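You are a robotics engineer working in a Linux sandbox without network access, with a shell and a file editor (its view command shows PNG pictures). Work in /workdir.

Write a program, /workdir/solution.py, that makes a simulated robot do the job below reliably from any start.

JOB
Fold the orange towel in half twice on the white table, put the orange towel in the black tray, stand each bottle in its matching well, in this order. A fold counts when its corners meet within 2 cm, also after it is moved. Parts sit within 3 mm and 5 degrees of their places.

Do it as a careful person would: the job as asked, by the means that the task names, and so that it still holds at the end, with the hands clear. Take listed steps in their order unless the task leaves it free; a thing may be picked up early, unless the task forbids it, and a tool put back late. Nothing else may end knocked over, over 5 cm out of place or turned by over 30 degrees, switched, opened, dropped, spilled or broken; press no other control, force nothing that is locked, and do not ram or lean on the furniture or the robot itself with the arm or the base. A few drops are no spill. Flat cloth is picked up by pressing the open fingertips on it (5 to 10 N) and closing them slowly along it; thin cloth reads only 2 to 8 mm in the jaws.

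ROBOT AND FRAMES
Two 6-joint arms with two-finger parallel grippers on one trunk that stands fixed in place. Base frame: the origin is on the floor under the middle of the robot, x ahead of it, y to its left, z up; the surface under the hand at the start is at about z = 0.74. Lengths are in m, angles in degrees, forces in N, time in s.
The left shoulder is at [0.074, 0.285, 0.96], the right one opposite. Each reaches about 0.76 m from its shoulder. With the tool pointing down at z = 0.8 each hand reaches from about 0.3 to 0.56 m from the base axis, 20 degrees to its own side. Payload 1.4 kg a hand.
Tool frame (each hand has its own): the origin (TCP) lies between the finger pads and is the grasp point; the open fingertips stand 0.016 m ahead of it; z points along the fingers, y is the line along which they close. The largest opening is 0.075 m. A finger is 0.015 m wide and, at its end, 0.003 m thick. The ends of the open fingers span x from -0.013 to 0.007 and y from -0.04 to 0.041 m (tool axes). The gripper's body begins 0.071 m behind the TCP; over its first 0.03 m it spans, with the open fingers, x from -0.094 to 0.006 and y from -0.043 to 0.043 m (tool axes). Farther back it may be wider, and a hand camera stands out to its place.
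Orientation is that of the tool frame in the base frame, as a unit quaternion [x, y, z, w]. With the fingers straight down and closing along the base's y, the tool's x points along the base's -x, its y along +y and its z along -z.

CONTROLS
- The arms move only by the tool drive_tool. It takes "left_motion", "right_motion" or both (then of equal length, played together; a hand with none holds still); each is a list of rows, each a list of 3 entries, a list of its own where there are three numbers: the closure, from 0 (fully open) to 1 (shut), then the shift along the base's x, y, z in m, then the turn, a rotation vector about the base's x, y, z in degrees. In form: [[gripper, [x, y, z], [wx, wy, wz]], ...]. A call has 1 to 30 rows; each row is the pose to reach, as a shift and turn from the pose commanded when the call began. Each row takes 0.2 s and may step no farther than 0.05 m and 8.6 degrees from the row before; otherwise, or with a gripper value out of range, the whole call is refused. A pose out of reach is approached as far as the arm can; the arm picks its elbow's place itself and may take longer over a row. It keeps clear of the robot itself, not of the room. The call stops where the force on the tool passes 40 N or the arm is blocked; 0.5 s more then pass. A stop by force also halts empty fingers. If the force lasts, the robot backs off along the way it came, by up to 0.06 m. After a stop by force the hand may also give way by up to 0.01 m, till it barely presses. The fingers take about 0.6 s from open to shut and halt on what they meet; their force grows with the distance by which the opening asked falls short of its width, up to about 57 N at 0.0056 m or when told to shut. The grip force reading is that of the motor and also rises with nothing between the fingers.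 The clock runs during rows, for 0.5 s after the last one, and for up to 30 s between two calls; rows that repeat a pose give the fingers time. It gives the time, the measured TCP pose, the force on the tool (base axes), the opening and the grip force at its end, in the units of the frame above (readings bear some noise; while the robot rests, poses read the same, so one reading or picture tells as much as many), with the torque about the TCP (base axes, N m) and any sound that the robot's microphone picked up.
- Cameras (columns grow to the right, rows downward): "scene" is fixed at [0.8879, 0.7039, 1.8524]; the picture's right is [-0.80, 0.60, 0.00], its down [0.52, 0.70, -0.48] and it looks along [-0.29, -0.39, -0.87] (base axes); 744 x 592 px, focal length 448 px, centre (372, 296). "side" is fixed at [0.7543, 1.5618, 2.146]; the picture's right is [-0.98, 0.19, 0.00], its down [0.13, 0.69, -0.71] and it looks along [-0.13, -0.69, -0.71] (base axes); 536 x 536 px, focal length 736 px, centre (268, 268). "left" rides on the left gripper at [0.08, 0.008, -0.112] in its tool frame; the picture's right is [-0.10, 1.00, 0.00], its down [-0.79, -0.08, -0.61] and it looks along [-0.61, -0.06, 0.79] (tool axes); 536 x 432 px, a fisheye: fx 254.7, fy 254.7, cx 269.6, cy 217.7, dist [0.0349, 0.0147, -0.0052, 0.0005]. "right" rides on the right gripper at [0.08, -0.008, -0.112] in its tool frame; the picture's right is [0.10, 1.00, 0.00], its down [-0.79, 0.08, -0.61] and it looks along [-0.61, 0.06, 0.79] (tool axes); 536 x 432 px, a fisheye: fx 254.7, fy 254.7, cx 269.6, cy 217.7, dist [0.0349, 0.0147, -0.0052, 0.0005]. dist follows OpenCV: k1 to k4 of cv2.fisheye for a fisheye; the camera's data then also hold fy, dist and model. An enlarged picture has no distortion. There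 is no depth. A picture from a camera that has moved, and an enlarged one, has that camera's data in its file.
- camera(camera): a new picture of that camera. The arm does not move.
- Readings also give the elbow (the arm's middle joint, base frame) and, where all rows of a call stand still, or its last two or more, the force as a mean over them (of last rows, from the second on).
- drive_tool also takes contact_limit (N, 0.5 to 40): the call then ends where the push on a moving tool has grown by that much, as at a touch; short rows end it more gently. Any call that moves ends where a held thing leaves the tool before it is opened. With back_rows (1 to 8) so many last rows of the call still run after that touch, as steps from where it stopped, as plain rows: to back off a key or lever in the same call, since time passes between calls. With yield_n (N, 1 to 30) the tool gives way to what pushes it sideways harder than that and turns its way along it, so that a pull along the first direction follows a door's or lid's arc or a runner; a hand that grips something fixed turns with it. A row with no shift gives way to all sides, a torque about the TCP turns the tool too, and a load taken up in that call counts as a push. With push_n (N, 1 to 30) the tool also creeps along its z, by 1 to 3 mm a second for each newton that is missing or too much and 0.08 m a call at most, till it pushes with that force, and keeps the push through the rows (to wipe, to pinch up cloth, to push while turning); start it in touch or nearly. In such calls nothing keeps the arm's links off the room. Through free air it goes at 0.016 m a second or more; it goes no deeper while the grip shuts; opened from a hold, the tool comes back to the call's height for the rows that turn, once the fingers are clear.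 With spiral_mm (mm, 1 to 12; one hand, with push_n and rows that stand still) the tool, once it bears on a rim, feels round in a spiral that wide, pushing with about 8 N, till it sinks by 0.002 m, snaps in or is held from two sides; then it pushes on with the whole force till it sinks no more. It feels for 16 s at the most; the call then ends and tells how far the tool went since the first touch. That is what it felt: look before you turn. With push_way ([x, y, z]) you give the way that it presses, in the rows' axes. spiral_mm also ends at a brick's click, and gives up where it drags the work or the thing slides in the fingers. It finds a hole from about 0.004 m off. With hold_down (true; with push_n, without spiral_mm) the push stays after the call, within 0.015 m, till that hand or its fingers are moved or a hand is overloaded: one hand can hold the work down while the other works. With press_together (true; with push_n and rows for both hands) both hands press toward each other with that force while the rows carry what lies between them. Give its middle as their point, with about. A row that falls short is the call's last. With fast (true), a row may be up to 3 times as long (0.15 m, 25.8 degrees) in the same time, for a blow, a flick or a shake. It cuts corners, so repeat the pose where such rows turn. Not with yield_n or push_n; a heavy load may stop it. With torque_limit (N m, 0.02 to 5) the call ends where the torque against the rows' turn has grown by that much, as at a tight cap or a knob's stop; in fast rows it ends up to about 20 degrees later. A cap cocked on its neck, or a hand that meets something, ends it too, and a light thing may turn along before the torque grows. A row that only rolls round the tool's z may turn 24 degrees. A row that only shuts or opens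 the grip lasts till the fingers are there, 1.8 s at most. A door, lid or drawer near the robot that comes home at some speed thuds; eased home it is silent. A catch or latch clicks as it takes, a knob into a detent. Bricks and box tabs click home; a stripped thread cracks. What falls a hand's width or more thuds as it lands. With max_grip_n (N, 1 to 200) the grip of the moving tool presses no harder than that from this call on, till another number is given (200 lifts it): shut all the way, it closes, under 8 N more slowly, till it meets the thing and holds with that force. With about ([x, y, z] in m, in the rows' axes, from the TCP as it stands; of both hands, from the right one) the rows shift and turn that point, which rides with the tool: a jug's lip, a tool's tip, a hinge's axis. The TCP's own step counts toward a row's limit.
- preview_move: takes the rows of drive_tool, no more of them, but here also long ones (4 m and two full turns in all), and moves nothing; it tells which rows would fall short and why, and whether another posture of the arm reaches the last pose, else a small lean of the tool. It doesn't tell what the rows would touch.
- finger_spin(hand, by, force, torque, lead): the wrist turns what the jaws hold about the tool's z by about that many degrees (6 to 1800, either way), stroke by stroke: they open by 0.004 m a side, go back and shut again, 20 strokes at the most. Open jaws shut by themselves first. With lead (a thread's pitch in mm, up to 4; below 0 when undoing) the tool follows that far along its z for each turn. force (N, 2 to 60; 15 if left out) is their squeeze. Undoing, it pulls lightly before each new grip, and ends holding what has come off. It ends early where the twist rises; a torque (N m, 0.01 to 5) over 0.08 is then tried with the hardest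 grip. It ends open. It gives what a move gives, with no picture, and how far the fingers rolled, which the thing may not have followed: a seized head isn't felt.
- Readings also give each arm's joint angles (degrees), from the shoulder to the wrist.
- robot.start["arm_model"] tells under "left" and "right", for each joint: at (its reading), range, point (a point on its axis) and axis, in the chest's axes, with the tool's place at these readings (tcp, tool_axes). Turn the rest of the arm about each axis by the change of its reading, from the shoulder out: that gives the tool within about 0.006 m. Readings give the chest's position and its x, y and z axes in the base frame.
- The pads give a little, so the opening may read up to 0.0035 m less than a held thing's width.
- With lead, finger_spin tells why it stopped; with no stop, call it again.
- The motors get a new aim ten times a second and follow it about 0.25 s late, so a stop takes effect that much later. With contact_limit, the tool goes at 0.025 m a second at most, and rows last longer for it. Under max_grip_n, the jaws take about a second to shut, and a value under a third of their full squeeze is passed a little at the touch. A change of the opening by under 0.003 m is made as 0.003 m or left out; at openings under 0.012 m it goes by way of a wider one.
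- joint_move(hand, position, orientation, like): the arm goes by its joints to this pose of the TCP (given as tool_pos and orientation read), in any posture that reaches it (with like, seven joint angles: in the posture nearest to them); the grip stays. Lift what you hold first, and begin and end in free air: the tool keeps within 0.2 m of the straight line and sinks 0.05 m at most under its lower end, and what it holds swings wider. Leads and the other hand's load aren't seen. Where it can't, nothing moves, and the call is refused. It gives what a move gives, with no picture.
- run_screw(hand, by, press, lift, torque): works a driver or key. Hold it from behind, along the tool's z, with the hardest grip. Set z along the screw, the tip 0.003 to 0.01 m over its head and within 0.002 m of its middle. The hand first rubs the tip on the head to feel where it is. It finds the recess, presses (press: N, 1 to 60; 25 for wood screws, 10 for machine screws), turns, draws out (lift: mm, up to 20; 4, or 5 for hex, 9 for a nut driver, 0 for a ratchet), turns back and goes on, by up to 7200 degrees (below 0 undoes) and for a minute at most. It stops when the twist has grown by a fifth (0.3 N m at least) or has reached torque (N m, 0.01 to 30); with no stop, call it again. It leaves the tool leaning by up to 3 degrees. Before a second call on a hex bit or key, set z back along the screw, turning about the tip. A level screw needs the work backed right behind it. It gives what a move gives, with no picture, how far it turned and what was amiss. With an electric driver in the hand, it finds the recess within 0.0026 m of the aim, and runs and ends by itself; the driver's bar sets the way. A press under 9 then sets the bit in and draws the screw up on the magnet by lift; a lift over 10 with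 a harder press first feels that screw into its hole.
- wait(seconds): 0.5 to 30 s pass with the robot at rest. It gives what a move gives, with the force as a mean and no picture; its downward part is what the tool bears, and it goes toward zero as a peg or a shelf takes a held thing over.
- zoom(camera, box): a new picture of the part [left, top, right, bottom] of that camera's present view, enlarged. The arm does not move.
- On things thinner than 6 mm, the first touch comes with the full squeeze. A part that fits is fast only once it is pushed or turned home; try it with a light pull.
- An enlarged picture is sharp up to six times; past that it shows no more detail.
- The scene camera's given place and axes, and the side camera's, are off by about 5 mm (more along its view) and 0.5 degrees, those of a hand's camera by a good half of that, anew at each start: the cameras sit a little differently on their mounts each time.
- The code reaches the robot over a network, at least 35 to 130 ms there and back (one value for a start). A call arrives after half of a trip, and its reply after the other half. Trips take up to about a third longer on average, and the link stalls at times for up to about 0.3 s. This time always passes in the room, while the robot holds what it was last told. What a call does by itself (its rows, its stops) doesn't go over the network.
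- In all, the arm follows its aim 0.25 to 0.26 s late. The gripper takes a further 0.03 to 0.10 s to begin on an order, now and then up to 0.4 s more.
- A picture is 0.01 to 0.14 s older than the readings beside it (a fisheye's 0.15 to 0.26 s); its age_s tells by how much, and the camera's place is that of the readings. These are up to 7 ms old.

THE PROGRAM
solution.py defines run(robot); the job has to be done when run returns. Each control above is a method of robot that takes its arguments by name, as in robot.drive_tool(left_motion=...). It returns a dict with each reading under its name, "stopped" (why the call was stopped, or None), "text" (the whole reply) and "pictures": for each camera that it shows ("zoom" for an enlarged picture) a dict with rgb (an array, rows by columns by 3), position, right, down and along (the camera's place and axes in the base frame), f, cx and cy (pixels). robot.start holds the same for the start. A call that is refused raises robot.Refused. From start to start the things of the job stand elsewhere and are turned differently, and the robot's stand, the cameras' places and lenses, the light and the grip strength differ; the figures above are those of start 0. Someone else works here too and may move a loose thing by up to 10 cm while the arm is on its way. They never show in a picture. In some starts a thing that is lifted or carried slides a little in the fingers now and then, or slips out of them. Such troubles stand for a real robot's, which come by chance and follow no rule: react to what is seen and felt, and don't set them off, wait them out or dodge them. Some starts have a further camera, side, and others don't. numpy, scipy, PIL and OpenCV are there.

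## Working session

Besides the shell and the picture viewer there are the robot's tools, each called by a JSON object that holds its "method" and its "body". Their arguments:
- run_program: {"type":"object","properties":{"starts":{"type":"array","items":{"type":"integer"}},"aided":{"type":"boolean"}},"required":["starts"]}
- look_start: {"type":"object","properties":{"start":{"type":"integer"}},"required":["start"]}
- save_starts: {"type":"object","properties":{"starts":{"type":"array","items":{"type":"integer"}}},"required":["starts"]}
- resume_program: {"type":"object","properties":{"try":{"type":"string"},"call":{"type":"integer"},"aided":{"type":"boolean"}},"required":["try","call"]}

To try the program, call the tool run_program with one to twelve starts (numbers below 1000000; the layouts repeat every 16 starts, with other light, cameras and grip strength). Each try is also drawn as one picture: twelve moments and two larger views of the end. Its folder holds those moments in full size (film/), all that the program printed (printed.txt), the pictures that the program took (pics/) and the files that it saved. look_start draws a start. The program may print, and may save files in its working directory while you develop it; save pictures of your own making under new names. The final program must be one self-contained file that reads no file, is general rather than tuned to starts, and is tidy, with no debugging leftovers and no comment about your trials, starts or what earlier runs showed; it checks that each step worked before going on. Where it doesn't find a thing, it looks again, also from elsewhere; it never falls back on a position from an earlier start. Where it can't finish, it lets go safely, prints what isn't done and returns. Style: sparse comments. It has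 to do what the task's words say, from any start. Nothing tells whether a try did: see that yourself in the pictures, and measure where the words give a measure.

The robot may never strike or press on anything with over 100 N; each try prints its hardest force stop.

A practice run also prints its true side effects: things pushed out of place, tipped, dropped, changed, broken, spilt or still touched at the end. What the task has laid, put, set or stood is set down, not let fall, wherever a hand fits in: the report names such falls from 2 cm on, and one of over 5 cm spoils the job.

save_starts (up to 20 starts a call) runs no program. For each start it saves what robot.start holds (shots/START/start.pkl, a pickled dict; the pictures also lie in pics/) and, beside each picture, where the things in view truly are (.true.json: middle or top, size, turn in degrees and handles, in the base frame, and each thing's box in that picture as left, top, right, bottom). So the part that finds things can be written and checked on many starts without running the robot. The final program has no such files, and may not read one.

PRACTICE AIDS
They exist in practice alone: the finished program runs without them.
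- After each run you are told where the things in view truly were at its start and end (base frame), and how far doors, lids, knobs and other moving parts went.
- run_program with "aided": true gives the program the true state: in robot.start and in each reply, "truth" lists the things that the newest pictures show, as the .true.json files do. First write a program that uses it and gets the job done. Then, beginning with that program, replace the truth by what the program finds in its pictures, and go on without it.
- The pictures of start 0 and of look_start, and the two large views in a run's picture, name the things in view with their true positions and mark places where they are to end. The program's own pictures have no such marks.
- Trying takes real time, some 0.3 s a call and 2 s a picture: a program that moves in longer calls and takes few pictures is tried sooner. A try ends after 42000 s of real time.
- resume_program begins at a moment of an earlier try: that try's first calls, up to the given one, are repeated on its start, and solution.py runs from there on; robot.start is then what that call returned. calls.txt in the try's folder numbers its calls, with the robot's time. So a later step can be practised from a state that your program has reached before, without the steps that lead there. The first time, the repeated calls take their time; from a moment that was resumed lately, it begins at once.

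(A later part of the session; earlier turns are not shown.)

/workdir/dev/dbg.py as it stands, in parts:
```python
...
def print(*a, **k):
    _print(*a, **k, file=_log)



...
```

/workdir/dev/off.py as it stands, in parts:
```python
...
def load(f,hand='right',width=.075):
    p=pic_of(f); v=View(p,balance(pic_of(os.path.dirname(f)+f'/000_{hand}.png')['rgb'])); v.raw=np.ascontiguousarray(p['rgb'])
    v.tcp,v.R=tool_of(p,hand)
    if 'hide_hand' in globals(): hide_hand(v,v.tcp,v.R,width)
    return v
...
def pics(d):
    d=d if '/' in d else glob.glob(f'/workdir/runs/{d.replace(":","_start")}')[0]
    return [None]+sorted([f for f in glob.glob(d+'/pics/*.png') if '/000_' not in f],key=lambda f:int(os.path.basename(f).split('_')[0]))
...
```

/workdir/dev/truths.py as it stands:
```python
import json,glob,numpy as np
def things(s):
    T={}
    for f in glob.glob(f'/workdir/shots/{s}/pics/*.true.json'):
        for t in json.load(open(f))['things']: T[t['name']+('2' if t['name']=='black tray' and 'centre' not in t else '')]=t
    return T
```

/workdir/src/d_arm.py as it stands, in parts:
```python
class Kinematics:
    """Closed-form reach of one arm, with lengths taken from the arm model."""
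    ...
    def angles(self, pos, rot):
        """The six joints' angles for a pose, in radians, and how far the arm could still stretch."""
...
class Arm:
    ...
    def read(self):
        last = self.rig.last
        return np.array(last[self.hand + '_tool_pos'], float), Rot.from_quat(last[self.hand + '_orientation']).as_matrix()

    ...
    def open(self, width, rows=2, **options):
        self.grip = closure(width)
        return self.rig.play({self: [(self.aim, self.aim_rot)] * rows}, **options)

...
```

```bash
cd /workdir && cat dev/dbg2.py dev/mk.sh dev/lg.sh dev/t_plan.py dev/s_bot.py
```

```text
import os, pickle, traceback
np.set_printoptions(precision=4, suppress=True, linewidth=200)
_log = open('log.txt', 'a', buffering=1)
_state = {'t': 0, 'calls': 0, 'pic': 0, 'marks': []}


def rig_force(arm):
    return arm.rig.last[arm.hand + '_contact_force']


def stack(C):
    M = (1000 * C).round().astype(int)
    if max(dist(p, q) for p in C for q in C) < 0.1:
        M = M[np.argsort(M[:, 2])]
        return ('ALL', round(1000 * max(dist(p[:2], q[:2]) for p in C for q in C)), M[0].tolist(), (M[1:] - M[0]).tolist())
    M = M[np.argsort(M[:, 1])]
    out = []
    for pair in (M[:2], M[2:]):
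        pair = pair[np.argsort(pair[:, 2])]
        out += [pair[0].tolist(), (pair[1] - pair[0]).tolist()]
    return out


NAMES = {'green': 'wax', 'yellow': 'compound', 'blue': 'sealant', 'red': 'polish', 'white': 'glaze'}


def true_of(name):
    return next((t for t in _state.get('all', []) if t['name'] == name and 'centre' in t), None)


def _fmt(a):
    if isinstance(a, Bottle):
        t = true_of(NAMES[a.colour] + ' bottle')
        return f'foot {_fmt(1000 * a.foot)} err {t and _fmt(1000 * (a.point(a.height / 2) - t["centre"]))}'
    if isinstance(a, (float, np.floating)):
        return f'{a:.4f}'
    if isinstance(a, np.ndarray) and a.size and np.abs(a).max() > 1.5:
        return str(a.round(1))
    if isinstance(a, (list, tuple)):
        return '(' + ' '.join(_fmt(b) for b in a) + ')'
    return str(a)


def LOG(tag, *a):
    if tag == 'call':
        arm, astray = a
        known = ('time', 'left_', 'right_', 'chest', 'left joints', 'right joints', 'stops so far')
        ex = ' | '.join(l for l in arm.rig.last['text'].split('\n') if not l.startswith(known))
        if not (ex or astray):
            return
        a = (arm.hand, 'astray' if astray else '', 1000 * (arm.pos - arm.aim), round(angle(arm.rot, arm.aim_rot), 1), ex[:160])
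    if tag in ('shape', 'pull'):
        _state['marks'].append((_state['pic'], tag, (a[0].rim, a[0].hidden, [tuple(c) for c in a[0].corners]) if tag == 'shape' else (a[0][1], tuple(a[0][2]), a[0][3])))
        pickle.dump(_state['marks'], open('marks.pkl', 'wb'))
        a = (a[0].area / SIDE ** 2, a[0].hidden.mean(), _state.get('towel')) if tag == 'shape' else (a[0][0], a[0][1], a[0][2].tip, a[0][2].clean, a[0][3])
    if tag == 'keep':
        rig, tray = a
        pickle.dump(({x.hand: (x.offsets, x.mount) for x in (rig.left, rig.right)}, vars(tray)), open(f'/workdir/dev/starts/{start_no()}_cal.pkl', 'wb'))
        return
    if tag == 'snap':
        if not _state.get('aided'):
            return
        rig, P, half = a
        if 'scene' not in _state:
            _state['scene'] = View(rig.robot.start['pictures']['scene'], 255.0)
        v = _state['scene']
        c, h = v.project(P), half * v.f / ((P - v.pos) @ v.rot[:, 2])
        H, W = v.rgb.shape[:2]
        rig.robot.zoom(camera='scene', box=[int(max(0, c[0] - h * W / H)), int(max(0, c[1] - h)), int(min(W, c[0] + h * W / H)), int(min(H, c[1] + h))])
        C = _state.get('corners')
        a = () if C is None else stack(C)
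    if tag == 'stub':
        arm, out = a
        seen = tip_near(arm.look(), arm.tips[:2], out, arm.tips[2] + 0.003, 0.04)
        C = _state['corners']
        a = (arm.hand, None if seen is None else 1000 * (seen - arm.tips[:2]), 1000 * (C[np.linalg.norm(C - arm.tips, axis=1).argmin()] - arm.tips))
    if tag == 'landed':
        for arm in (a[0].left, a[0].right)[:3 - len(a)]:
            arm.look([120, 0, 420, 242])
        a = [round(arm.lowest - arm.floor, 4) for arm in (a[0].left, a[0].right)]
    if tag == 'sight':
        b, t = true_of(NAMES[a[-1]] + ' bottle'), true_of('black tray')
        if b and t:
            well = np.array(t['centre']) + turn(UP, t['yaw'] + 90) @ [(a[-2] - 2) * WELL_PITCH, WELL_ROW, 0.015]
            a = (*a[:-2], 'true', 1000 * (well - at(b['centre'], b['foot_top_z'][0])), b['tilt'])
    if tag == 'placed':
        b, t = true_of(NAMES[a[1]] + ' bottle'), true_of('black tray')
        a = (a[1], b and (b['centre'], b['tilt']), t and (t['centre'], t['yaw']))
    if tag == 'truth':
        a = (*a, _state.get('towel'))
    print(f"[{_state['calls']} p{_state['pic']}]", tag, *map(_fmt, a), file=_log)


class Proxy:
    def __init__(self, robot):
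        self._r, self.Refused = robot, robot.Refused
        self.start = robot.start
        _state['aided'] = 'truth' in self.start
        if self.start['time'] > 0.1:
            self.start.update(robot.wait(seconds=0.5))
            _state['aided'] = True
            self.start.update(pickle.load(open(f'/workdir/dev/starts/{start_no()}.pkl', 'rb')))
        else:
            os.makedirs('/workdir/dev/starts', exist_ok=True)
            pickle.dump({k: self.start[k] for k in ('arm_model', 'pictures')}, open(f'/workdir/dev/starts/{start_no()}.pkl', 'wb'))

    def __getattr__(self, name):
        def call(**k):
            r = getattr(self._r, name)(**k)
            _state['calls'] += 1
            _state['t'] = r.get('time', _state['t'])
            if name in ('camera', 'zoom'):
                _state['pic'] += 1
                _state['all'] = r.get('truth', [])
                for t in r.get('truth', []):
                    if t['name'] == 'orange towel' and 'own_corners' in t:
                        _state['corners'] = np.array(t['own_corners'])
                        _state['towel'] = (1000 * _state['corners'][:, :2]).round().astype(int).tolist(), t['lies_open']
            return r
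        return call


def start_no():
    return int(os.getcwd().split('start')[-1].split('_')[0])


def resumed(robot):
    rig = Rig(robot)
    arms, tray = pickle.load(open(f'/workdir/dev/starts/{start_no()}_cal.pkl', 'rb'))
    for arm in (rig.left, rig.right):
        arm.offsets, arm.mount = arms[arm.hand]
        arm.aim, arm.aim_rot = arm.pos, arm.rot
    t = Tray(tray['middle'], 0)
    vars(t).update(tray)
    return rig, t


_run = run


def run(robot):
    try:
        globals().get('stage', _run)(Proxy(robot))
        LOG('end', _state['t'])
    except Exception:
        LOG('crash', traceback.format_exc())
#!/bin/bash
# mk.sh [stage] : dev build (with dev/s_STAGE.py as entry) ; mk.sh final : the program without logging
cd /workdir
if [ "$1" = final ]; then
  cat src/[a-h]_*.py | grep -v '^ *LOG(' > solution.py
else
  cat src/[a-h]_*.py dev/dbg2.py > solution.py
  [ -n "$1" ] && cat dev/s_$1.py >> solution.py
fi
python3 -m py_compile solution.py && rm -rf __pycache__ && wc -l solution.py
#!/bin/bash
# lg.sh RUN FROM PATTERN [starts]
cd /workdir/runs; r=$1; f=$2; p=$3; shift 3
for d in $(if [ $# = 0 ]; then ls -d ${r}_start* | sort -V; else for s in $@; do echo ${r}_start$s; done; fi); do echo "== $d"; sed -n "/$f/,\$p" $d/log.txt | grep -E "$p|Setback|Error|Refused" | grep -v '^  ' | sed 's/0\.\([0-9][0-9][0-9][0-9]\)/.\1/g' | cut -c1-${W:-150}; done
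exec(open('/workdir/dev/off.py').read()); exec(open('/workdir/dev/truths.py').read())
NAMES={'wax':'green','compound':'yellow','sealant':'blue','polish':'red','glaze':'white'}
class R: pass
def job_of(s):
    r=R(); r.start=pickle.load(open(f'/workdir/shots/{s}/start.pkl','rb')); rig=Rig(r); T=things(s)
    job=BottleJob(rig,Tray(at(T['black tray']['centre'],.77),0,tuple(SIZES)))
    job.bottles={c:Bottle(c,at(T[n+' bottle']['centre'],TABLE)) for n,c in NAMES.items()}
    return job
def show(s,job):
    out=[]; t=time.time()
    while len(job.seated)<len(job.bottles) and len(out)<9:
        try: c,a,b,goal,direct=job.plan()
        except Setback as e: out.append(str(e)); break
        job.bottles[c]=goal; direct and job.seated.add(c); tl=lambda g: math.degrees(math.acos(-g.hold[2,2]))*np.sign(-g.hold[2,0]+1e-6)
        out.append(f"{c[:1]}{'' if direct else '*' if goal.upright else '_'} t{tl(a):.0f}>{tl(b):.0f} {heading(-a.hold[:,0]):.0f}>{heading(-b.hold[:,0]):.0f} {1000*a.room:.0f}/{1000*b.room:.0f}")
    print(s,' | '.join(out),f'{time.time()-t:.0f}s')
if sys.argv[1]=='lie':
    for p in ((.33,-.35),(.45,-.33),(.6,-.3),(.7,-.25),(.42,-.12)):
        for h in (0,60,120,180):
            job=job_of(0); ax=at(way(h),0); job.bottles={'red':Bottle('red',at(p,.76+.02*(p[1]>-.2))-ax*.055,ax)}; show((p,h),job)
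else:
    for s in map(int,sys.argv[1:]): show(s,job_of(s))


def stage(robot):
    rig = Rig(robot)
    tray = true_arms(rig)
    LOG('stage', 'bottles')
    BottleJob(rig, tray).stand_all()
```

```bash
cd /workdir && dev/mk.sh bot && cat dev/off.py | head -20 && python3 dev/t_plan.py 0 1 2 4 5 7 8 11 14
```

```text
1757 solution.py
import sys,json,glob,os,pickle,time
exec(''.join(open(f).read() for f in sorted(glob.glob('/workdir/src/[a-h]*.py'))))
np.set_printoptions(precision=4,suppress=True,linewidth=200)
def pic_of(f):
    j=json.load(open(f[:-4]+'.json')); j['rgb']=cv2.imread(f)[...,::-1]; return j
def tool_of(pic,hand):
    s=1 if hand=='right' else -1
    r,a=unit([0.10*s,1.0,0]),unit([-0.61,0.06*s,0.79]); a=unit(a-r*(a@r)); M=np.array([r,np.cross(a,r),a]).T
    R=np.array([pic['right'],pic['down'],pic['along']]).T@M.T
    return np.array(pic['position'])-R@[.08,-.008*s,-.112],R
def load(f,hand='right',width=.075):
    p=pic_of(f); v=View(p,balance(pic_of(os.path.dirname(f)+f'/000_{hand}.png')['rgb'])); v.raw=np.ascontiguousarray(p['rgb'])
    v.tcp,v.R=tool_of(p,hand)
    if 'hide_hand' in globals(): hide_hand(v,v.tcp,v.R,width)
    return v
def draw(v,lines,im=None,col=(0,255,255),k=1):
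    im=cv2.resize(v.raw,None,fx=k,fy=k,interpolation=cv2.INTER_CUBIC) if im is None else im
    for p,s in lines: cv2.polylines(im,[(((v.project(p)+.5)*k-.5)*8).astype(np.int32)],False,col,1,cv2.LINE_AA,3)
    return im
def save(ims,cols,w=None,out='/tmp/m.png'):
0 b t40>40 10>40 16/16 | g t40>40 -0>70 16/16 | y t-5>-5 -50>-0 16/14 | r t10>10 -10>40 16/15 | w t15>15 -70>30 15/13 2s
1 g t45>45 -0>50 16/16 | w t25>25 -30>30 16/16 | r t15>15 -30>-0 16/16 | b t15>15 -20>-0 16/16 | y t0>0 -0>-0 16/12 3s
2 g t45>45 30>160 16/9 | w t-25>-25 20>160 15/15 | y t-10>-10 -60>-20 15/15 | r t15>15 20>-0 16/16 | b t20>20 10>10 14/8 2s
4 w t30>30 -10>30 16/16 | r t20>20 -20>-0 16/16 | b* t50>50 -0>50 15/15 | b t15>15 50>-0 16/16 | y t10>10 -30>-0 16/16 | g t10>10 -20>-0 16/16 3s
5 g t-20>-20 -100>-0 15/14 | b t25>25 -0>40 16/16 | y t-10>-10 -100>-0 15/12 | r t0>0 -0>40 16/16 | w t0>0 -30>-30 16/14 3s
7 g t40>40 -0>70 16/16 | w t25>25 30>40 16/16 | r t15>15 -10>-0 16/16 | b t15>15 -80>-0 16/16 | y t0>0 -10>-0 16/12 2s
8 w t40>40 60>40 15/16 | r t35>35 -0>10 16/16 | b t30>30 20>10 16/16 | y t35>35 -0>20 16/16 | g t10>10 10>-0 16/16 2s
11 w t40>40 -10>30 16/16 | r t35>35 -20>10 16/16 | b t30>30 20>10 16/16 | y t10>10 -0>-0 16/16 | g t10>10 -20>-0 16/16 2s
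14 w t40>40 -0>30 16/16 | r t35>35 -10>10 16/16 | b t30>30 -0>10 16/16 | y t10>10 -10>-0 16/16 | g* t75>75 10>-10 13/13 | g t40>40 -10>10 16/15 3s
```

{"method": "run_program", "body": {"starts": [2,4,5,8,13,14], "aided": true}}

```text
start 2: the program ran to its end; ended at 293 s after 219 calls; force stops 0; side effects: none; picture: runs/043_start2/film.png
truly, at the start (base frame, m): orange towel middle [0.401, 0.299, 0.761], its own corners [[0.381, 0.376, 0.743], [0.305, 0.28, 0.743], [0.555, 0.202, 0.746], [0.42, 0.399, 0.753]], 31% lying open; white table top [0.5, 0.165, 0.74], turned -90.0 degrees; black tray top [0.32, -0.058, 0.744], turned -90.0 degrees; glaze bottle middle [0.23, -0.24, 0.795], turned -153.0 degrees; polish bottle middle [0.319, -0.304, 0.795], turned 35.0 degrees; sealant bottle middle [0.592, -0.2, 0.79], turned -62.0 degrees; compound bottle middle [0.459, -0.337, 0.79], turned 74.0 degrees; wax bottle middle [0.611, -0.043, 0.785], turned -3.0 degrees; black tray middle [0.32, -0.025, 0.755], turned -90.0 degrees; timing belt middle [0.38, -0.685, 0.751], turned 0.0 degrees; brown kit box lid flap middle [0.335, -0.791, 0.741], turned to 0.0 degrees (shut 90.0, open 0.0)
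truly, at the end (base frame, m): orange towel middle [0.401, 0.299, 0.761], its own corners [[0.381, 0.376, 0.743], [0.305, 0.28, 0.743], [0.555, 0.202, 0.746], [0.42, 0.399, 0.753]], 31% lying open; white table top [0.5, 0.165, 0.74], turned -90.0 degrees; black tray top [0.32, -0.058, 0.744], turned -90.0 degrees; glaze bottle middle [0.428, 0.096, 0.799], turned -11.0 degrees; polish bottle middle [0.374, 0.095, 0.799], turned 15.0 degrees; sealant bottle middle [0.32, 0.094, 0.794], turned -46.0 degrees; compound bottle middle [0.266, 0.094, 0.794], turned -6.0 degrees; wax bottle middle [0.212, 0.094, 0.789], turned -129.0 degrees; black tray middle [0.32, -0.025, 0.755], turned -90.0 degrees
truly, parts that move: brown kit box lid flap turns from 90 (shut) to 0 (open) degrees: 0 at the start, 0 to 0 on the way, 0 at the end

start 4: the program ran to its end; ended at 461 s after 392 calls; force stops 0; side effects: none; picture: runs/043_start4/film.png
truly, at the start (base frame, m): orange towel middle [0.543, 0.241, 0.76], its own corners [[0.516, 0.29, 0.743], [0.416, 0.228, 0.743], [0.679, 0.142, 0.745], [0.58, 0.362, 0.744]], 34% lying open; white table top [0.65, 0.015, 0.74], turned -90.0 degrees; black tray top [0.47, -0.208, 0.744], turned -90.0 degrees; glaze bottle middle [0.37, -0.38, 0.795], turned -150.0 degrees; polish bottle middle [0.534, -0.501, 0.795], turned -34.0 degrees; sealant bottle middle [0.709, -0.353, 0.79], turned -66.0 degrees; compound bottle middle [0.383, -0.514, 0.79], turned -171.0 degrees; wax bottle middle [0.491, -0.424, 0.785], turned 53.0 degrees; black tray middle [0.47, -0.175, 0.755], turned -90.0 degrees
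truly, at the end (base frame, m): orange towel middle [0.543, 0.241, 0.76], its own corners [[0.516, 0.29, 0.743], [0.416, 0.228, 0.743], [0.679, 0.142, 0.745], [0.58, 0.362, 0.744]], 34% lying open; white table top [0.65, 0.015, 0.74], turned -90.0 degrees; black tray top [0.47, -0.208, 0.744], turned -90.0 degrees; glaze bottle middle [0.579, -0.056, 0.799], turned -111.0 degrees; polish bottle middle [0.523, -0.056, 0.799], turned -4.0 degrees; sealant bottle middle [0.47, -0.055, 0.794], turned -127.0 degrees; compound bottle middle [0.383, -0.514, 0.79], turned -171.0 degrees; wax bottle middle [0.489, -0.422, 0.785], turned 57.0 degrees; black tray middle [0.47, -0.175, 0.755], turned -90.0 degrees
truly, parts that move: brown kit box lid flap turns from 90 (shut) to 0 (open) degrees: 0 at the start, 0 to 0 on the way, 0 at the end

start 5: the program ran to its end; ended at 315 s after 233 calls; force stops 0; side effects: none; picture: runs/043_start5/film.png
truly, at the start (base frame, m): orange towel middle [0.368, 0.237, 0.761], its own corners [[0.336, 0.307, 0.743], [0.25, 0.215, 0.743], [0.524, 0.147, 0.746], [0.393, 0.35, 0.746]], 30% lying open; white table top [0.5, 0.015, 0.74], turned -90.0 degrees; black tray top [0.32, -0.208, 0.744], turned -90.0 degrees; glaze bottle middle [0.297, -0.411, 0.795], turned -22.0 degrees; polish bottle middle [0.202, -0.494, 0.795], turned -43.0 degrees; sealant bottle middle [0.614, -0.326, 0.79], turned 104.0 degrees; compound bottle middle [0.535, -0.355, 0.79], turned 24.0 degrees; wax bottle middle [0.464, -0.414, 0.785], turned -92.0 degrees; black tray middle [0.32, -0.175, 0.755], turned -90.0 degrees; timing belt middle [0.38, -0.835, 0.751], turned 0.0 degrees
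truly, at the end (base frame, m): orange towel middle [0.368, 0.237, 0.761], its own corners [[0.336, 0.307, 0.743], [0.25, 0.215, 0.743], [0.524, 0.147, 0.746], [0.393, 0.35, 0.746]], 30% lying open; white table top [0.5, 0.015, 0.74], turned -90.0 degrees; black tray top [0.32, -0.208, 0.744], turned -90.0 degrees; glaze bottle middle [0.428, -0.056, 0.799], turned -21.0 degrees; polish bottle middle [0.374, -0.056, 0.799], turned 7.0 degrees; sealant bottle middle [0.319, -0.056, 0.794], turned 142.0 degrees; compound bottle middle [0.266, -0.056, 0.794], turned -38.0 degrees; wax bottle middle [0.392, -0.468, 0.785], turned -64.0 degrees; black tray middle [0.32, -0.175, 0.755], turned -90.0 degrees

start 8: the program ran to its end; ended at 287 s after 221 calls; force stops 0; side effects: none; picture: runs/043_start8/film.png
truly, at the start (base frame, m): orange towel middle [0.514, 0.331, 0.757], its own corners [[0.42, 0.381, 0.743], [0.425, 0.267, 0.743], [0.696, 0.282, 0.746], [0.507, 0.446, 0.744]], 37% lying open; white table top [0.6, 0.165, 0.74], turned -90.0 degrees; black tray top [0.42, -0.058, 0.744], turned -90.0 degrees; glaze bottle middle [0.317, -0.303, 0.795], turned -42.0 degrees; polish bottle middle [0.559, -0.305, 0.795], turned 73.0 degrees; sealant bottle middle [0.497, -0.231, 0.79], turned 166.0 degrees; compound bottle middle [0.666, -0.306, 0.79], turned -68.0 degrees; wax bottle middle [0.35, -0.231, 0.785], turned 157.0 degrees; black tray middle [0.42, -0.025, 0.755], turned -90.0 degrees; timing belt middle [0.48, -0.685, 0.751], turned 0.0 degrees; brown kit box lid flap middle [0.435, -0.791, 0.741], turned to 0.0 degrees (shut 90.0, open 0.0)
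truly, at the end (base frame, m): orange towel middle [0.514, 0.331, 0.757], its own corners [[0.42, 0.381, 0.743], [0.425, 0.267, 0.743], [0.696, 0.282, 0.746], [0.507, 0.446, 0.744]], 37% lying open; white table top [0.6, 0.165, 0.74], turned -90.0 degrees; black tray top [0.42, -0.058, 0.744], turned -90.0 degrees; glaze bottle middle [0.529, 0.095, 0.799], turned -61.0 degrees; polish bottle middle [0.474, 0.095, 0.799], turned 83.0 degrees; sealant bottle middle [0.421, 0.095, 0.794], turned 156.0 degrees; compound bottle middle [0.366, 0.093, 0.794], turned -47.0 degrees; wax bottle middle [0.312, 0.094, 0.789], turned 148.0 degrees; black tray middle [0.42, -0.025, 0.755], turned -90.0 degrees
truly, parts that move: brown kit box lid flap turns from 90 (shut) to 0 (open) degrees: 0 at the start, 0 to 0 on the way, 0 at the end

start 13: the program ran to its end; ended at 269 s after 206 calls; force stops 0; side effects: none; picture: runs/043_start13/film.png
truly, at the start (base frame, m): orange towel middle [0.463, 0.168, 0.761], its own corners [[0.446, 0.237, 0.743], [0.363, 0.152, 0.743], [0.596, 0.103, 0.743], [0.467, 0.261, 0.757]], 29% lying open; white table top [0.65, 0.015, 0.74], turned -90.0 degrees; black tray top [0.47, -0.208, 0.744], turned -90.0 degrees; glaze bottle middle [0.339, -0.383, 0.795], turned 102.0 degrees; polish bottle middle [0.507, -0.378, 0.795], turned -86.0 degrees; sealant bottle middle [0.317, -0.462, 0.79], turned 25.0 degrees; compound bottle middle [0.4, -0.479, 0.79], turned -57.0 degrees; wax bottle middle [0.639, -0.391, 0.785], turned -43.0 degrees; black tray middle [0.47, -0.175, 0.755], turned -90.0 degrees
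truly, at the end (base frame, m): orange towel middle [0.463, 0.168, 0.761], its own corners [[0.446, 0.237, 0.743], [0.363, 0.152, 0.743], [0.596, 0.103, 0.743], [0.467, 0.261, 0.757]], 29% lying open; white table top [0.65, 0.015, 0.74], turned -90.0 degrees; black tray top [0.47, -0.208, 0.744], turned -90.0 degrees; glaze bottle middle [0.579, -0.055, 0.799], turned 162.0 degrees; polish bottle middle [0.525, -0.056, 0.799], turned -67.0 degrees; sealant bottle middle [0.47, -0.057, 0.794], turned 45.0 degrees; compound bottle middle [0.417, -0.055, 0.794], turned -27.0 degrees; wax bottle middle [0.363, -0.054, 0.789], turned -23.0 degrees; black tray middle [0.47, -0.175, 0.755], turned -90.0 degrees

start 14: the program ran to its end; ended at 248 s after 195 calls; force stops 0; side effects: none; picture: runs/043_start14/film.png
truly, at the start (base frame, m): orange towel middle [0.505, 0.301, 0.761], its own corners [[0.462, 0.36, 0.743], [0.394, 0.252, 0.743], [0.676, 0.253, 0.745], [0.519, 0.42, 0.744]], 30% lying open; white table top [0.65, 0.115, 0.74], turned -90.0 degrees; black tray top [0.47, -0.108, 0.744], turned -90.0 degrees; glaze bottle middle [0.437, -0.388, 0.795], turned -154.0 degrees; polish bottle middle [0.514, -0.387, 0.795], turned -126.0 degrees; sealant bottle middle [0.534, -0.306, 0.79], turned -42.0 degrees; compound bottle middle [0.339, -0.334, 0.79], turned 60.0 degrees; wax bottle middle [0.788, -0.207, 0.785], turned 98.0 degrees; black tray middle [0.47, -0.075, 0.755], turned -90.0 degrees
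truly, at the end (base frame, m): orange towel middle [0.505, 0.301, 0.761], its own corners [[0.462, 0.36, 0.743], [0.394, 0.252, 0.743], [0.676, 0.253, 0.745], [0.519, 0.42, 0.744]], 30% lying open; white table top [0.65, 0.115, 0.74], turned -90.0 degrees; black tray top [0.471, -0.107, 0.744], turned -90.0 degrees; glaze bottle middle [0.581, 0.046, 0.799], turned -124.0 degrees; polish bottle middle [0.527, 0.046, 0.799], turned -116.0 degrees; sealant bottle middle [0.472, 0.045, 0.794], turned -32.0 degrees; compound bottle middle [0.419, 0.046, 0.794], turned 80.0 degrees; wax bottle middle [0.788, -0.207, 0.785], turned 98.0 degrees; black tray middle [0.471, -0.074, 0.755], turned -90.0 degrees
```

```bash
cd /workdir && W=140 dev/lg.sh 043 'stage' 'plan|setback|sunk|crash|call' 4 5 14 | awk '!s[substr($0,index($0,"]"))]++' | head -90
```

```text
== 043_start4
[42 p13] plan white True .0157 .0157 ((-1.0000 35.0000) (3.0000 35.0000)) [ .5829 -.0468  0.744 ] [0. 0. 1.]
[71 p21] sunk .0058
[91 p25] sunk .0291
[93 p25] plan red True .0158 .0158 ((-2.0000 25.0000) (1.0000 25.0000)) [ .5293 -.0482  0.744 ] [0. 0. 1.]
[117 p30] sunk .0260
[119 p30] plan blue False .0155 .0155 ((-.0000 5.0000) (5.0000 5.0000)) [.3989 .0914 0.74  ] [0. 0. 1.]
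[138 p33] plan blue True .0159 .0157 ((5.0000 2.0000) (-.0000 2.0000)) [ .4757 -.0497  0.744 ] [0. 0. 1.]
[164 p40] sunk .0052
[184 p45] sunk .0118
[202 p49] sunk .0135
[214 p51] sunk .0150
[218 p52] setback the blue bottle would not go into its well
[237 p56] plan blue True .0159 .0157 ((5.0000 2.0000) (-.0000 2.0000)) [ .4771 -.0505  0.744 ] [0. 0. 1.]
[264 p63] sunk .0091
[281 p67] sunk .0103
[293 p69] sunk .0104
[304 p71] sunk .0098
[324 p75] plan blue False .0003 .0039 ((46.6990 7.6198) (-13.9604 2.0000)) [ .4322 -.3814  0.758 ] [-.6555 -.7552  0.    ]
[327 p76] setback another bottle is in the way of the blue one
[338 p79] plan blue True .0159 .0157 ((5.0000 2.0000) (-.0000 2.0000)) [ .4773 -0.051   0.744 ] [0. 0. 1.]
[361 p84] sunk .0262
[363 p84] plan green True .0136 .0138 ((3.4542 5.0000) (13.0000 4.0000)) [ .3701 -.0532  0.744 ] [0. 0. 1.]
[366 p85] setback the green bottle is not where it was
[392 p93] crash Traceback (most recent call last):
<run_path>.Setback: the tray is not to be seen
== 043_start5
[42 p13] plan yellow True .0151 .0156 ((-11.0000 1.0000) (3.0000 1.0000)) [ .2715 -.0542  0.744 ] [0. 0. 1.]
[56 p17] call right astray [ 217.3 -223.    -1.8] 112.0000 stopped in row 9 (right hand): the held thing left the tool; the commanded pose i
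[56 p17] setback the arm was stopped
[68 p20] plan white True .0112 .0158 ((-2.0000 25.0000) (4.0000 25.0000)) [ .4314 -.0493  0.744 ] [0. 0. 1.]
[71 p21] setback the white bottle is not where it was
[79 p23] plan yellow True .0151 .0156 ((11.0000 1.0000) (3.0000 1.0000)) [ .2708 -.0542  0.744 ] [0. 0. 1.]
[108 p30] sunk .0257
[110 p30] plan blue False .0157 .0157 ((-2.0736 29.1405) (-3.0000 3.0000)) [ .4281 -.4215  0.74  ] [0. 0. 1.]
[130 p34] plan blue True .0157 .0157 ((-2.0000 5.0000) (3.0000 5.0000)) [ .3244 -.0525  0.744 ] [0. 0. 1.]
[152 p39] sunk .0279
[154 p39] plan red True .0157 .0159 ((-1.0000 1.0000) (4.0000 1.0000)) [ .3779 -.0508  0.744 ] [0. 0. 1.]
[181 p45] plan white True .0158 .0138 ((-3.0000 5.0000) (-3.0000 5.0000)) [ .4315 -.0492  0.744 ] [0. 0. 1.]
[207 p51] sunk .0246
== 043_start14
[42 p13] plan white True .0155 .0155 ((-.0000 45.0000) (3.0000 45.0000)) [.5967 .0431 0.744 ] [0. 0. 1.]
[69 p19] sunk .0255
[71 p19] setback there is no room to move the red bottle
[87 p23] plan red True .0156 .0155 ((-.0000 4.0000) (1.0000 4.0000)) [.5444 .0432 0.744 ] [0. 0. 1.]
[111 p28] sunk .0247
[113 p28] plan blue True .0156 .0156 ((.2725 29.9990) (1.0000 3.0000)) [.4908 .0427 0.744 ] [0. 0. 1.]
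[139 p34] sunk .0263
[141 p34] plan yellow True .0159 .0157 ((-1.0000 2.0000) (1.0000 2.0000)) [.4372 .0422 0.744 ] [0. 0. 1.]
[169 p40] setback there is no room to move the green bottle
```

```bash
cd /workdir && sed -i 's|s/0\\\.\\(|s/\\b0\\.\\(|; s|/\.\\1/g|/.\\1/g; s/\\.0000//g|' dev/lg.sh && cat dev/lg.sh | tail -1; W=150 dev/lg.sh 043 'stage' 'spot|inspect|setback' 14 | head -32;  W=150 dev/lg.sh 043 '^.138 p33' 'sight|regard|sunk|straddle' 4 | head -24
```

```text
for d in $(if [ $# = 0 ]; then ls -d ${r}_start* | sort -V; else for s in $@; do echo ${r}_start$s; done; fi); do echo "== $d"; sed -n "/$f/,\$p" $d/log.txt | grep -E "$p|Setback|Error|Refused" | grep -v '^  ' | sed 's/\b0\.\([0-9][0-9][0-9][0-9]\)/.\1/g; s/\.0000//g' | cut -c1-${W:-150}; done
== 043_start14
[39 p12] inspect green .6400 .7991 [ 1.5 -1.1  2.1]
[39 p12] inspect yellow .6000 1.0426 [-.0971 -0.151  -.7967]
[39 p12] inspect blue .5000 .6553 [0. 0. 0.]
[39 p12] inspect red .4800 .5322 [0. 0. 0.]
[39 p12] inspect white .3000 .6382 [0. 0. 0.]
[42 p13] spot green 1.5072 .9796 foot [ 814.6 -211.4  736.5] err [26.4 -4.  -3.5]
[42 p13] spot yellow 1.9331 1 foot [ 358.9 -342.4  738.4] err [19.6 -8.3 -1.6]
[42 p13] spot blue 1.6856 1 foot [ 559.9 -313.4  736.5] err [25.8 -7.4 -3.5]
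[42 p13] spot red 1.3640 .8710 foot [ 544.3 -397.8  732.7] err [ 30.5 -10.7  -7.3]
[42 p13] spot red .9278 .8548 foot [ 530.8 -396.6  741.5] err [17.2 -8.9  1.5]
[42 p13] spot red 1.4082 .8871 foot [ 537.  -398.5  770.4] err [ 77.1 -21.3 -21.5]
[42 p13] spot red 1.0065 .6935 foot [510.8  43.1 786.5] err [ 32.7 388.4  -9. ]
[42 p13] spot red .9954 .4355 foot [ 759.9 -392.7  760. ] err [192.7 -20.  -35. ]
[42 p13] spot red .9899 .6452 foot [522.6  29.8 781.3] err [-35.8 384.4 -13.7]
[42 p13] spot red .9749 .6613 foot [537.6  45.8 770.1] err [ -9.2 389.6 -15.5]
[42 p13] spot white 1.5116 .5484 foot [323.3 -78.5 740.9] err [-113.2  309.5    0.9]
[42 p13] spot white 1.3762 1 foot [ 459.4 -398.1  737.9] err [22.1 -9.4 -2.1]
[45 p14] spot white 1.4438 .9231 foot [ 457.5 -400.7  741.4] err [ 19.6 -12.5   1.4]
[45 p14] spot white 1.2333 .9474 foot [ 457.4 -400.9  741.1] err [ 19.7 -12.5   1.1]
[71 p19] setback there is no room to move the red bottle
[76 p20] inspect green .6800 .8075 [ 2.3 -0.3  2.1]
[76 p20] inspect yellow .6000 1.0578 [-0.8 -1.4 -2.3]
[76 p20] inspect blue .5200 .5152 [ 2.2 -0.6  2. ]
[76 p20] inspect red .5000 .5317 [0. 0. 0.]
[76 p20] inspect white .9800 1.5967 [ 0.47   -.5376  .6726]
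[79 p21] spot green 1.6716 1 foot [ 812.7 -216.9  738.1] err [24.6 -9.9 -1.9]
[79 p21] spot yellow .9777 1 foot [ 542.1 -404.5  737.4] err [203.1 -70.5  -2.6]
[79 p21] spot blue 1.6824 1 foot [ 557.7 -318.   734.7] err [ 23.6 -11.7  -5.3]
[79 p21] spot red .9301 .3462 foot [548.7 -87.6 762. ] err [ 34.7 299.4  22. ]
[79 p21] spot red 1.1212 .8421 foot [486.1 -30.8 802.9] err [ 10.8 393.   -5.4]
[79 p21] spot red 1.0180 .8293 foot [517.9  28.  781.4] err [ 53.5 391.4 -16.2]
== 043_start4
[144 p35] straddle .9194 [-2.2  1.7 -0.1] [-.0019 -.0022  1.    ]
[147 p36] straddle .9355 [-1.5 -0.5  2.2] [-.0022 -.0043  1.    ]
[151 p37] regard .8726 [-2.4 -3.6 -3.5] [-.2817 -.1654  .1061]
[151 p37] sight 1 [  4.4  34.2 -34.8] [-1.3109 -.4504] true [  6.  34. -34.] 0
[154 p38] regard .9516 [17.5 -1.5 -0.6] [-17.1   1.2  10.2]
[154 p38] sight 1 [ 14.9   0.1 -15.5] [-19.1  -1. ] true [  0.  -1. -20.] 2
[157 p39] regard .9032 [-2.1  0.3  1.3] [ .0429 -.0264 -.0375]
[157 p39] sight 1 [ -2.   -0.  -14.4] [-18.9  -1.1] true [-15.  -1. -19.] 2
[160 p40] regard .9032 [ .0172 -.4894 -.0323] [-.0097  0.07    0.01  ]
[160 p40] sight 1 [ -1.1  -0.  -17.7] [-18.6  -0.8] true [-14.   0. -22.] 2
[164 p40] sunk .0052
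[168 p41] regard .9355 [-1.3903  .4372  1.1549] [ .1199 -.0735 -.1046]
[168 p41] sight 1 [ -2.2  -0.3 -13.9] [-18.5  -0.9] true [-13.   0. -19.] 2
[171 p42] regard .8710 [ 9.3  1.8 -5.8] [ 1.1 -1.6 -0.9]
[171 p42] sight 1 [ 15.2   0.6 -11.7] [1.2396 1.2701] true [ 13.   3. -15.] 21
[174 p43] regard .9194 [-16.7  -1.5  10.7] [ 2.7  2.3 -2. ]
[174 p43] sight 1 [-18.1   2.9 -12.6] [ 4.5 -1.2] true [ -1.   3. -14.] 20
[177 p44] regard .9032 [12.2 -1.1 -8. ] [ .8443 -.6207 -.6152]
[177 p44] sight 1 [ 13.9  -0.3 -11.8] [ 5.4 -0.4] true [ 17.  -1. -14.] 21
[180 p45] regard .8871 [12.4  0.6 -8.7] [-7.3 -0.3  6. ]
[180 p45] sight 1 [ 15.2  -0.1 -11.4] [-3.6 -0.2] true [  3.   0. -15.] 21
[184 p45] sunk .0118
[188 p46] regard .8871 [-.3361 -.1699  .2426] [ .0187  .0278 -.0176]
```

```bash
cd /workdir && W=170 dev/lg.sh 043 'stage' '.' 5 | grep -v lower | sed -n '1,34p'; tail -n 12 runs/043_start5/log.txt | cut -c1-150
```

```text
== 043_start5
[36 p11] stage bottles
[39 p12] inspect green .7200 .5211 [.3417 1.3994 .8668]
[39 p12] inspect yellow .6600 1.0444 [-1.1 -4.2 -2.8]
[39 p12] inspect blue .6000 1.0761 [-2.5 -2.3 -4.5]
[39 p12] inspect red .4600 .5862 [0. 0. 0.]
[39 p12] inspect white .2600 .7122 [0. 0. 0.]
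[42 p13] spot yellow 2 1 foot [ 541.4 -350.5  736.9] err [ 6.   4.9 -3.1]
[42 p13] spot blue 1.9662 1 foot [ 615.6 -318.1  738.4] err [ 1.5  8.  -1.6]
[42 p13] spot red 1.9298 .9516 foot [ 211.3 -503.6  740.4] err [ 9.9 -9.1  0.4]
[42 p13] spot white 1.8836 .9516 foot [ 304.7 -415.7  738.9] err [ 7.6 -3.6 -1.1]
[42 p13] plan yellow True .0151 .0156 ((-110 10) (30 10)) [ .2715 -.0542  0.744 ] [0. 0. 1.]
[45 p14] spot yellow 1.9950 1 foot [ 542.4 -357.2  737.9] err [ 7.4 -2.  -2.1]
[45 p14] spot blue 1.9306 1 foot [ 621.9 -323.4  738.1] err [ 7.9  2.5 -1.9]
[45 p14] hover yellow [ 0.9 -6.7 -2.1] [-.0005  .0036  1.    ] [-0.9  1.9 -3.7]
[48 p15] straddle 1 [ 0.7 -3.6 -7. ] [-.0041  .0059  1.    ]
[51 p16] straddle .9839 [-0.4 -3.2 -7.9] [-.0055  .0085  .9999]
[54 p17] straddle .9677 [-0.  -3.1 -8.7] [-.0055  .0075  1.    ]
[55 p17] route .3882 26 .1004
[56 p17] call right astray [ 217.3 -223.    -1.8] 112 stopped in row 9 (right hand): the held thing left the tool; the commanded pose is now the measured one
[56 p17] setback the arm was stopped
[56 p17] route .1102 8 .0028
[62 p18] inspect green .7200 .5738 [0.8 1.4 2. ]
[62 p18] inspect yellow .6000 .9591 [ 1.6 -4.8 -3.2]
[62 p18] inspect blue .5600 .7719 [ 0.024  -1.248  -1.3021]
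[62 p18] inspect red .4600 .5866 [0. 0. 0.]
[62 p18] inspect white .2400 .6797 [0. 0. 0.]
[65 p19] spot yellow 1.9789 1 foot [ 511.8 -333.4  737.5] err [ 9.6 -0.3 -2.5]
[65 p19] spot blue 1.6998 1 foot [ 623.2 -323.   737.5] err [ 9.1  3.1 -2.5]
[65 p19] spot red .9540 .9194 foot [353.6 -89.7 770. ] err [143.  387.5  26.6]
[65 p19] spot red .9439 .8871 foot [ 447.2 -413.4  733.1] err [244.5  81.3  -6.9]
[65 p19] spot red 1.1559 .9268 foot [390.1 -47.5 760.3] err [148.8 412.1 -17.6]
[65 p19] spot red 1.0181 .5849 foot [366.9 -59.  779.5] err [149.2 382.5 -11.2]
[65 p19] spot red 1 .4516 foot [ 591.3 -480.8  760. ] err [341.6  40.7 -35. ]
    self.survey()
    ~~~~~~~~~~~^^
  File "solution.py", line 1284, in survey
    self.inspect()
    ~~~~~~~~~~~~^^
  File "solution.py", line 1268, in inspect
    self.tray = find_tray(self.arm, self.tray)
                ~~~~~~~~~^^^^^^^^^^^^^^^^^^^^^
  File "solution.py", line 1560, in find_tray
    raise Setback('the tray is not to be seen')
<run_path>.Setback: the tray is not to be seen
```

```bash
cd /workdir && sed -n 20,40p dev/off.py; cat dev/p.py; python3 dev/p.py 3 500 043:4 37 38 42 043:5 14 17 18
```

```text
def save(ims,cols,w=None,out='/tmp/m.png'):
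    w=w or ims[0].shape[1]; ims=[cv2.resize(i,(w,int(i.shape[0]*w/i.shape[1])),interpolation=cv2.INTER_AREA) for i in ims]
    h=max(i.shape[0] for i in ims); ims=[np.pad(i,((0,h-i.shape[0]),(0,0),(0,0))) for i in ims]
    ims+=[ims[0]*0]*(-len(ims)%cols)
    cv2.imwrite(out,np.vstack([np.hstack(ims[k:k+cols]) for k in range(0,len(ims),cols)])[...,::-1])
def pics(d):
    d=d if '/' in d else glob.glob(f'/workdir/runs/{d.replace(":","_start")}')[0]
    return [None]+sorted([f for f in glob.glob(d+'/pics/*.png') if '/000_' not in f],key=lambda f:int(os.path.basename(f).split('_')[0]))
LOG=lambda *a: None
def calibrated(f,s,hand='right',width=.075):
    """A saved picture as a View in the calibrated frame."""
    v=load(f,hand,width); arms,tray=pickle.load(open(f'/workdir/dev/starts/{s}_cal.pkl','rb')); st=pickle.load(open(f'/workdir/dev/starts/{s}.pkl','rb'))
    k=Kinematics(st['arm_model'][hand],np.array([0,0,.96])); p,R=k.offset_pose(v.tcp,v.R,arms[hand][0])
    v.pos,v.rot,v.tcp,v.R=p+R@((v.pos-v.tcp)@v.R+arms[hand][1]),R@v.R.T@v.rot,p,R
    v.tray=Tray(tray['middle'],0); vars(v.tray).update(tray)
    return v
# p.py cols width RUN:START n n a-b ... : montage of pictures by ordinal
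exec(open('/workdir/dev/off.py').read())
ims=[]
for a in sys.argv[3:]:
    if ':' in a: P,name=pics(a),a; continue
    r=[int(v) for v in a.split('-')]
    for n in range(r[0],min(r[-1]+1,len(P))):
        im=np.ascontiguousarray(cv2.imread(P[n])[...,::-1]); w=int(sys.argv[2])
        im=cv2.resize(im,(w,im.shape[0]*w//im.shape[1]),interpolation=cv2.INTER_AREA)
        cv2.putText(im,f'{name} p{n}',(3,14),0,.5,(0,255,255),1); ims.append(im)
save(ims,int(sys.argv[1]))
```

View /tmp/m.png

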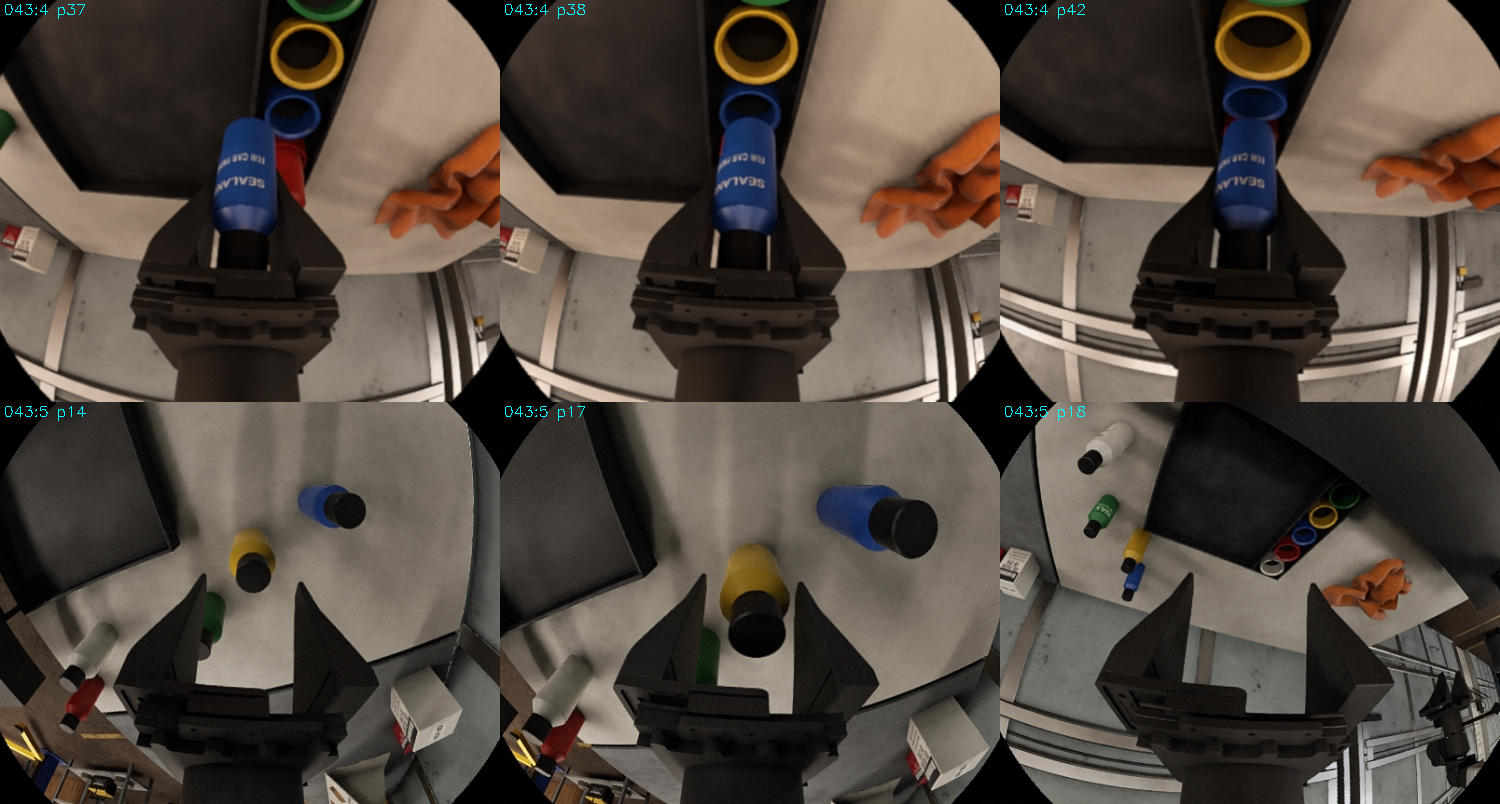

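```bash
cd /workdir && sed -n '44,56p' runs/043_start5/calls.txt | cut -c1-220; grep offsets runs/043_start*/log.txt | cut -c1-200
cat > /tmp/t.py <<'E'
exec(open('/workdir/dev/off.py').read())
P=pics('043:5'); st=pickle.load(open('/workdir/dev/starts/5.pkl','rb')); k=Kinematics(st['arm_model']['right'],np.array([0,0,.96]))
for n in (14,15,16,17):
    v=load(P[n]); a,s=k.angles(v.tcp,v.R); print(v.tcp,np.degrees(a).round(1),s,k.kink)
E
python3 /tmp/t.py
```

```text
44 66.6 s wait
45 66.7 s camera
46 69.0 s drive_tool
47 70.1 s wait
48 70.2 s camera
49 71.7 s drive_tool
50 72.8 s wait
51 72.8 s camera
52 74.3 s drive_tool
53 75.4 s wait
54 75.4 s camera
55 77.3 s drive_tool
56 80.4 s drive_tool
runs/043_start13/log.txt:[36 p11] offsets [-0.3523 -0.1463 -0.6973 -1.3713 -0.1945  0.7352] [ 1.2 -0.1 -0.4  0.4  0.1 -3.7] [ 480.4 -173.7] 0.6933 0.3258
runs/043_start14/log.txt:[36 p11] offsets [-0.9  0.9 -1.9 -2.3 -0.7 -5.7] [ 1.7  1.  -1.5 -0.7  0.6  0.3] [491.4 -75.6] 0.3077 0.6122
runs/043_start2/log.txt:[36 p11] offsets [ 0.8167 -0.5962  0.5824 -0.4865 -0.4092 -0.9043] [ 0.5 -0.5  0.4  2.6 -1.9 -0.6] [311.8 -22.2] 0.4303 0.8083
runs/043_start4/log.txt:[36 p11] offsets [ 0.7  0.1 -2.3  0.9 -0.2  2.1] [ 1.3  0.5  0.1  0.9 -1.7 -0.6] [ 479.8 -168.7] 1.2237 0.4837
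runs/043_start5/log.txt:[36 p11] offsets [-0.4  0.1 -0.9 -1.2 -0.9 -1.6] [ 0.8  0.3  1.2  0.3 -0.9  2. ] [ 326.2 -174.5] 1.6977 0.5363
runs/043_start8/log.txt:[36 p11] offsets [-0.7  0.3 -0.3  1.8 -1.1 -3.5] [-0.2214  0.2051 -0.1907  1.3785 -0.4287 -0.4272] [417.4 -27.7] -0.1458 0.4733
[ 0.5343 -0.3502  0.8743] [-14.4  49.1  47.1  84.7  -9.   96.7] 0.04301590871159816 13.747861520920154
[ 0.5336 -0.3526  0.7972] [-14.7  53.8  56.5  70.5  -9.   96.6] 0.061484427077060755 13.747861520920154
[ 0.5338 -0.3536  0.7979] [-14.8  53.7  56.4  70.6  -9.1  96.4] 0.06130007626022055 13.747861520920154
[ 0.5339 -0.354   0.7979] [-15.   54.   56.   70.9  -9.6  96.3] 0.06038589168546482 13.747861520920154
```

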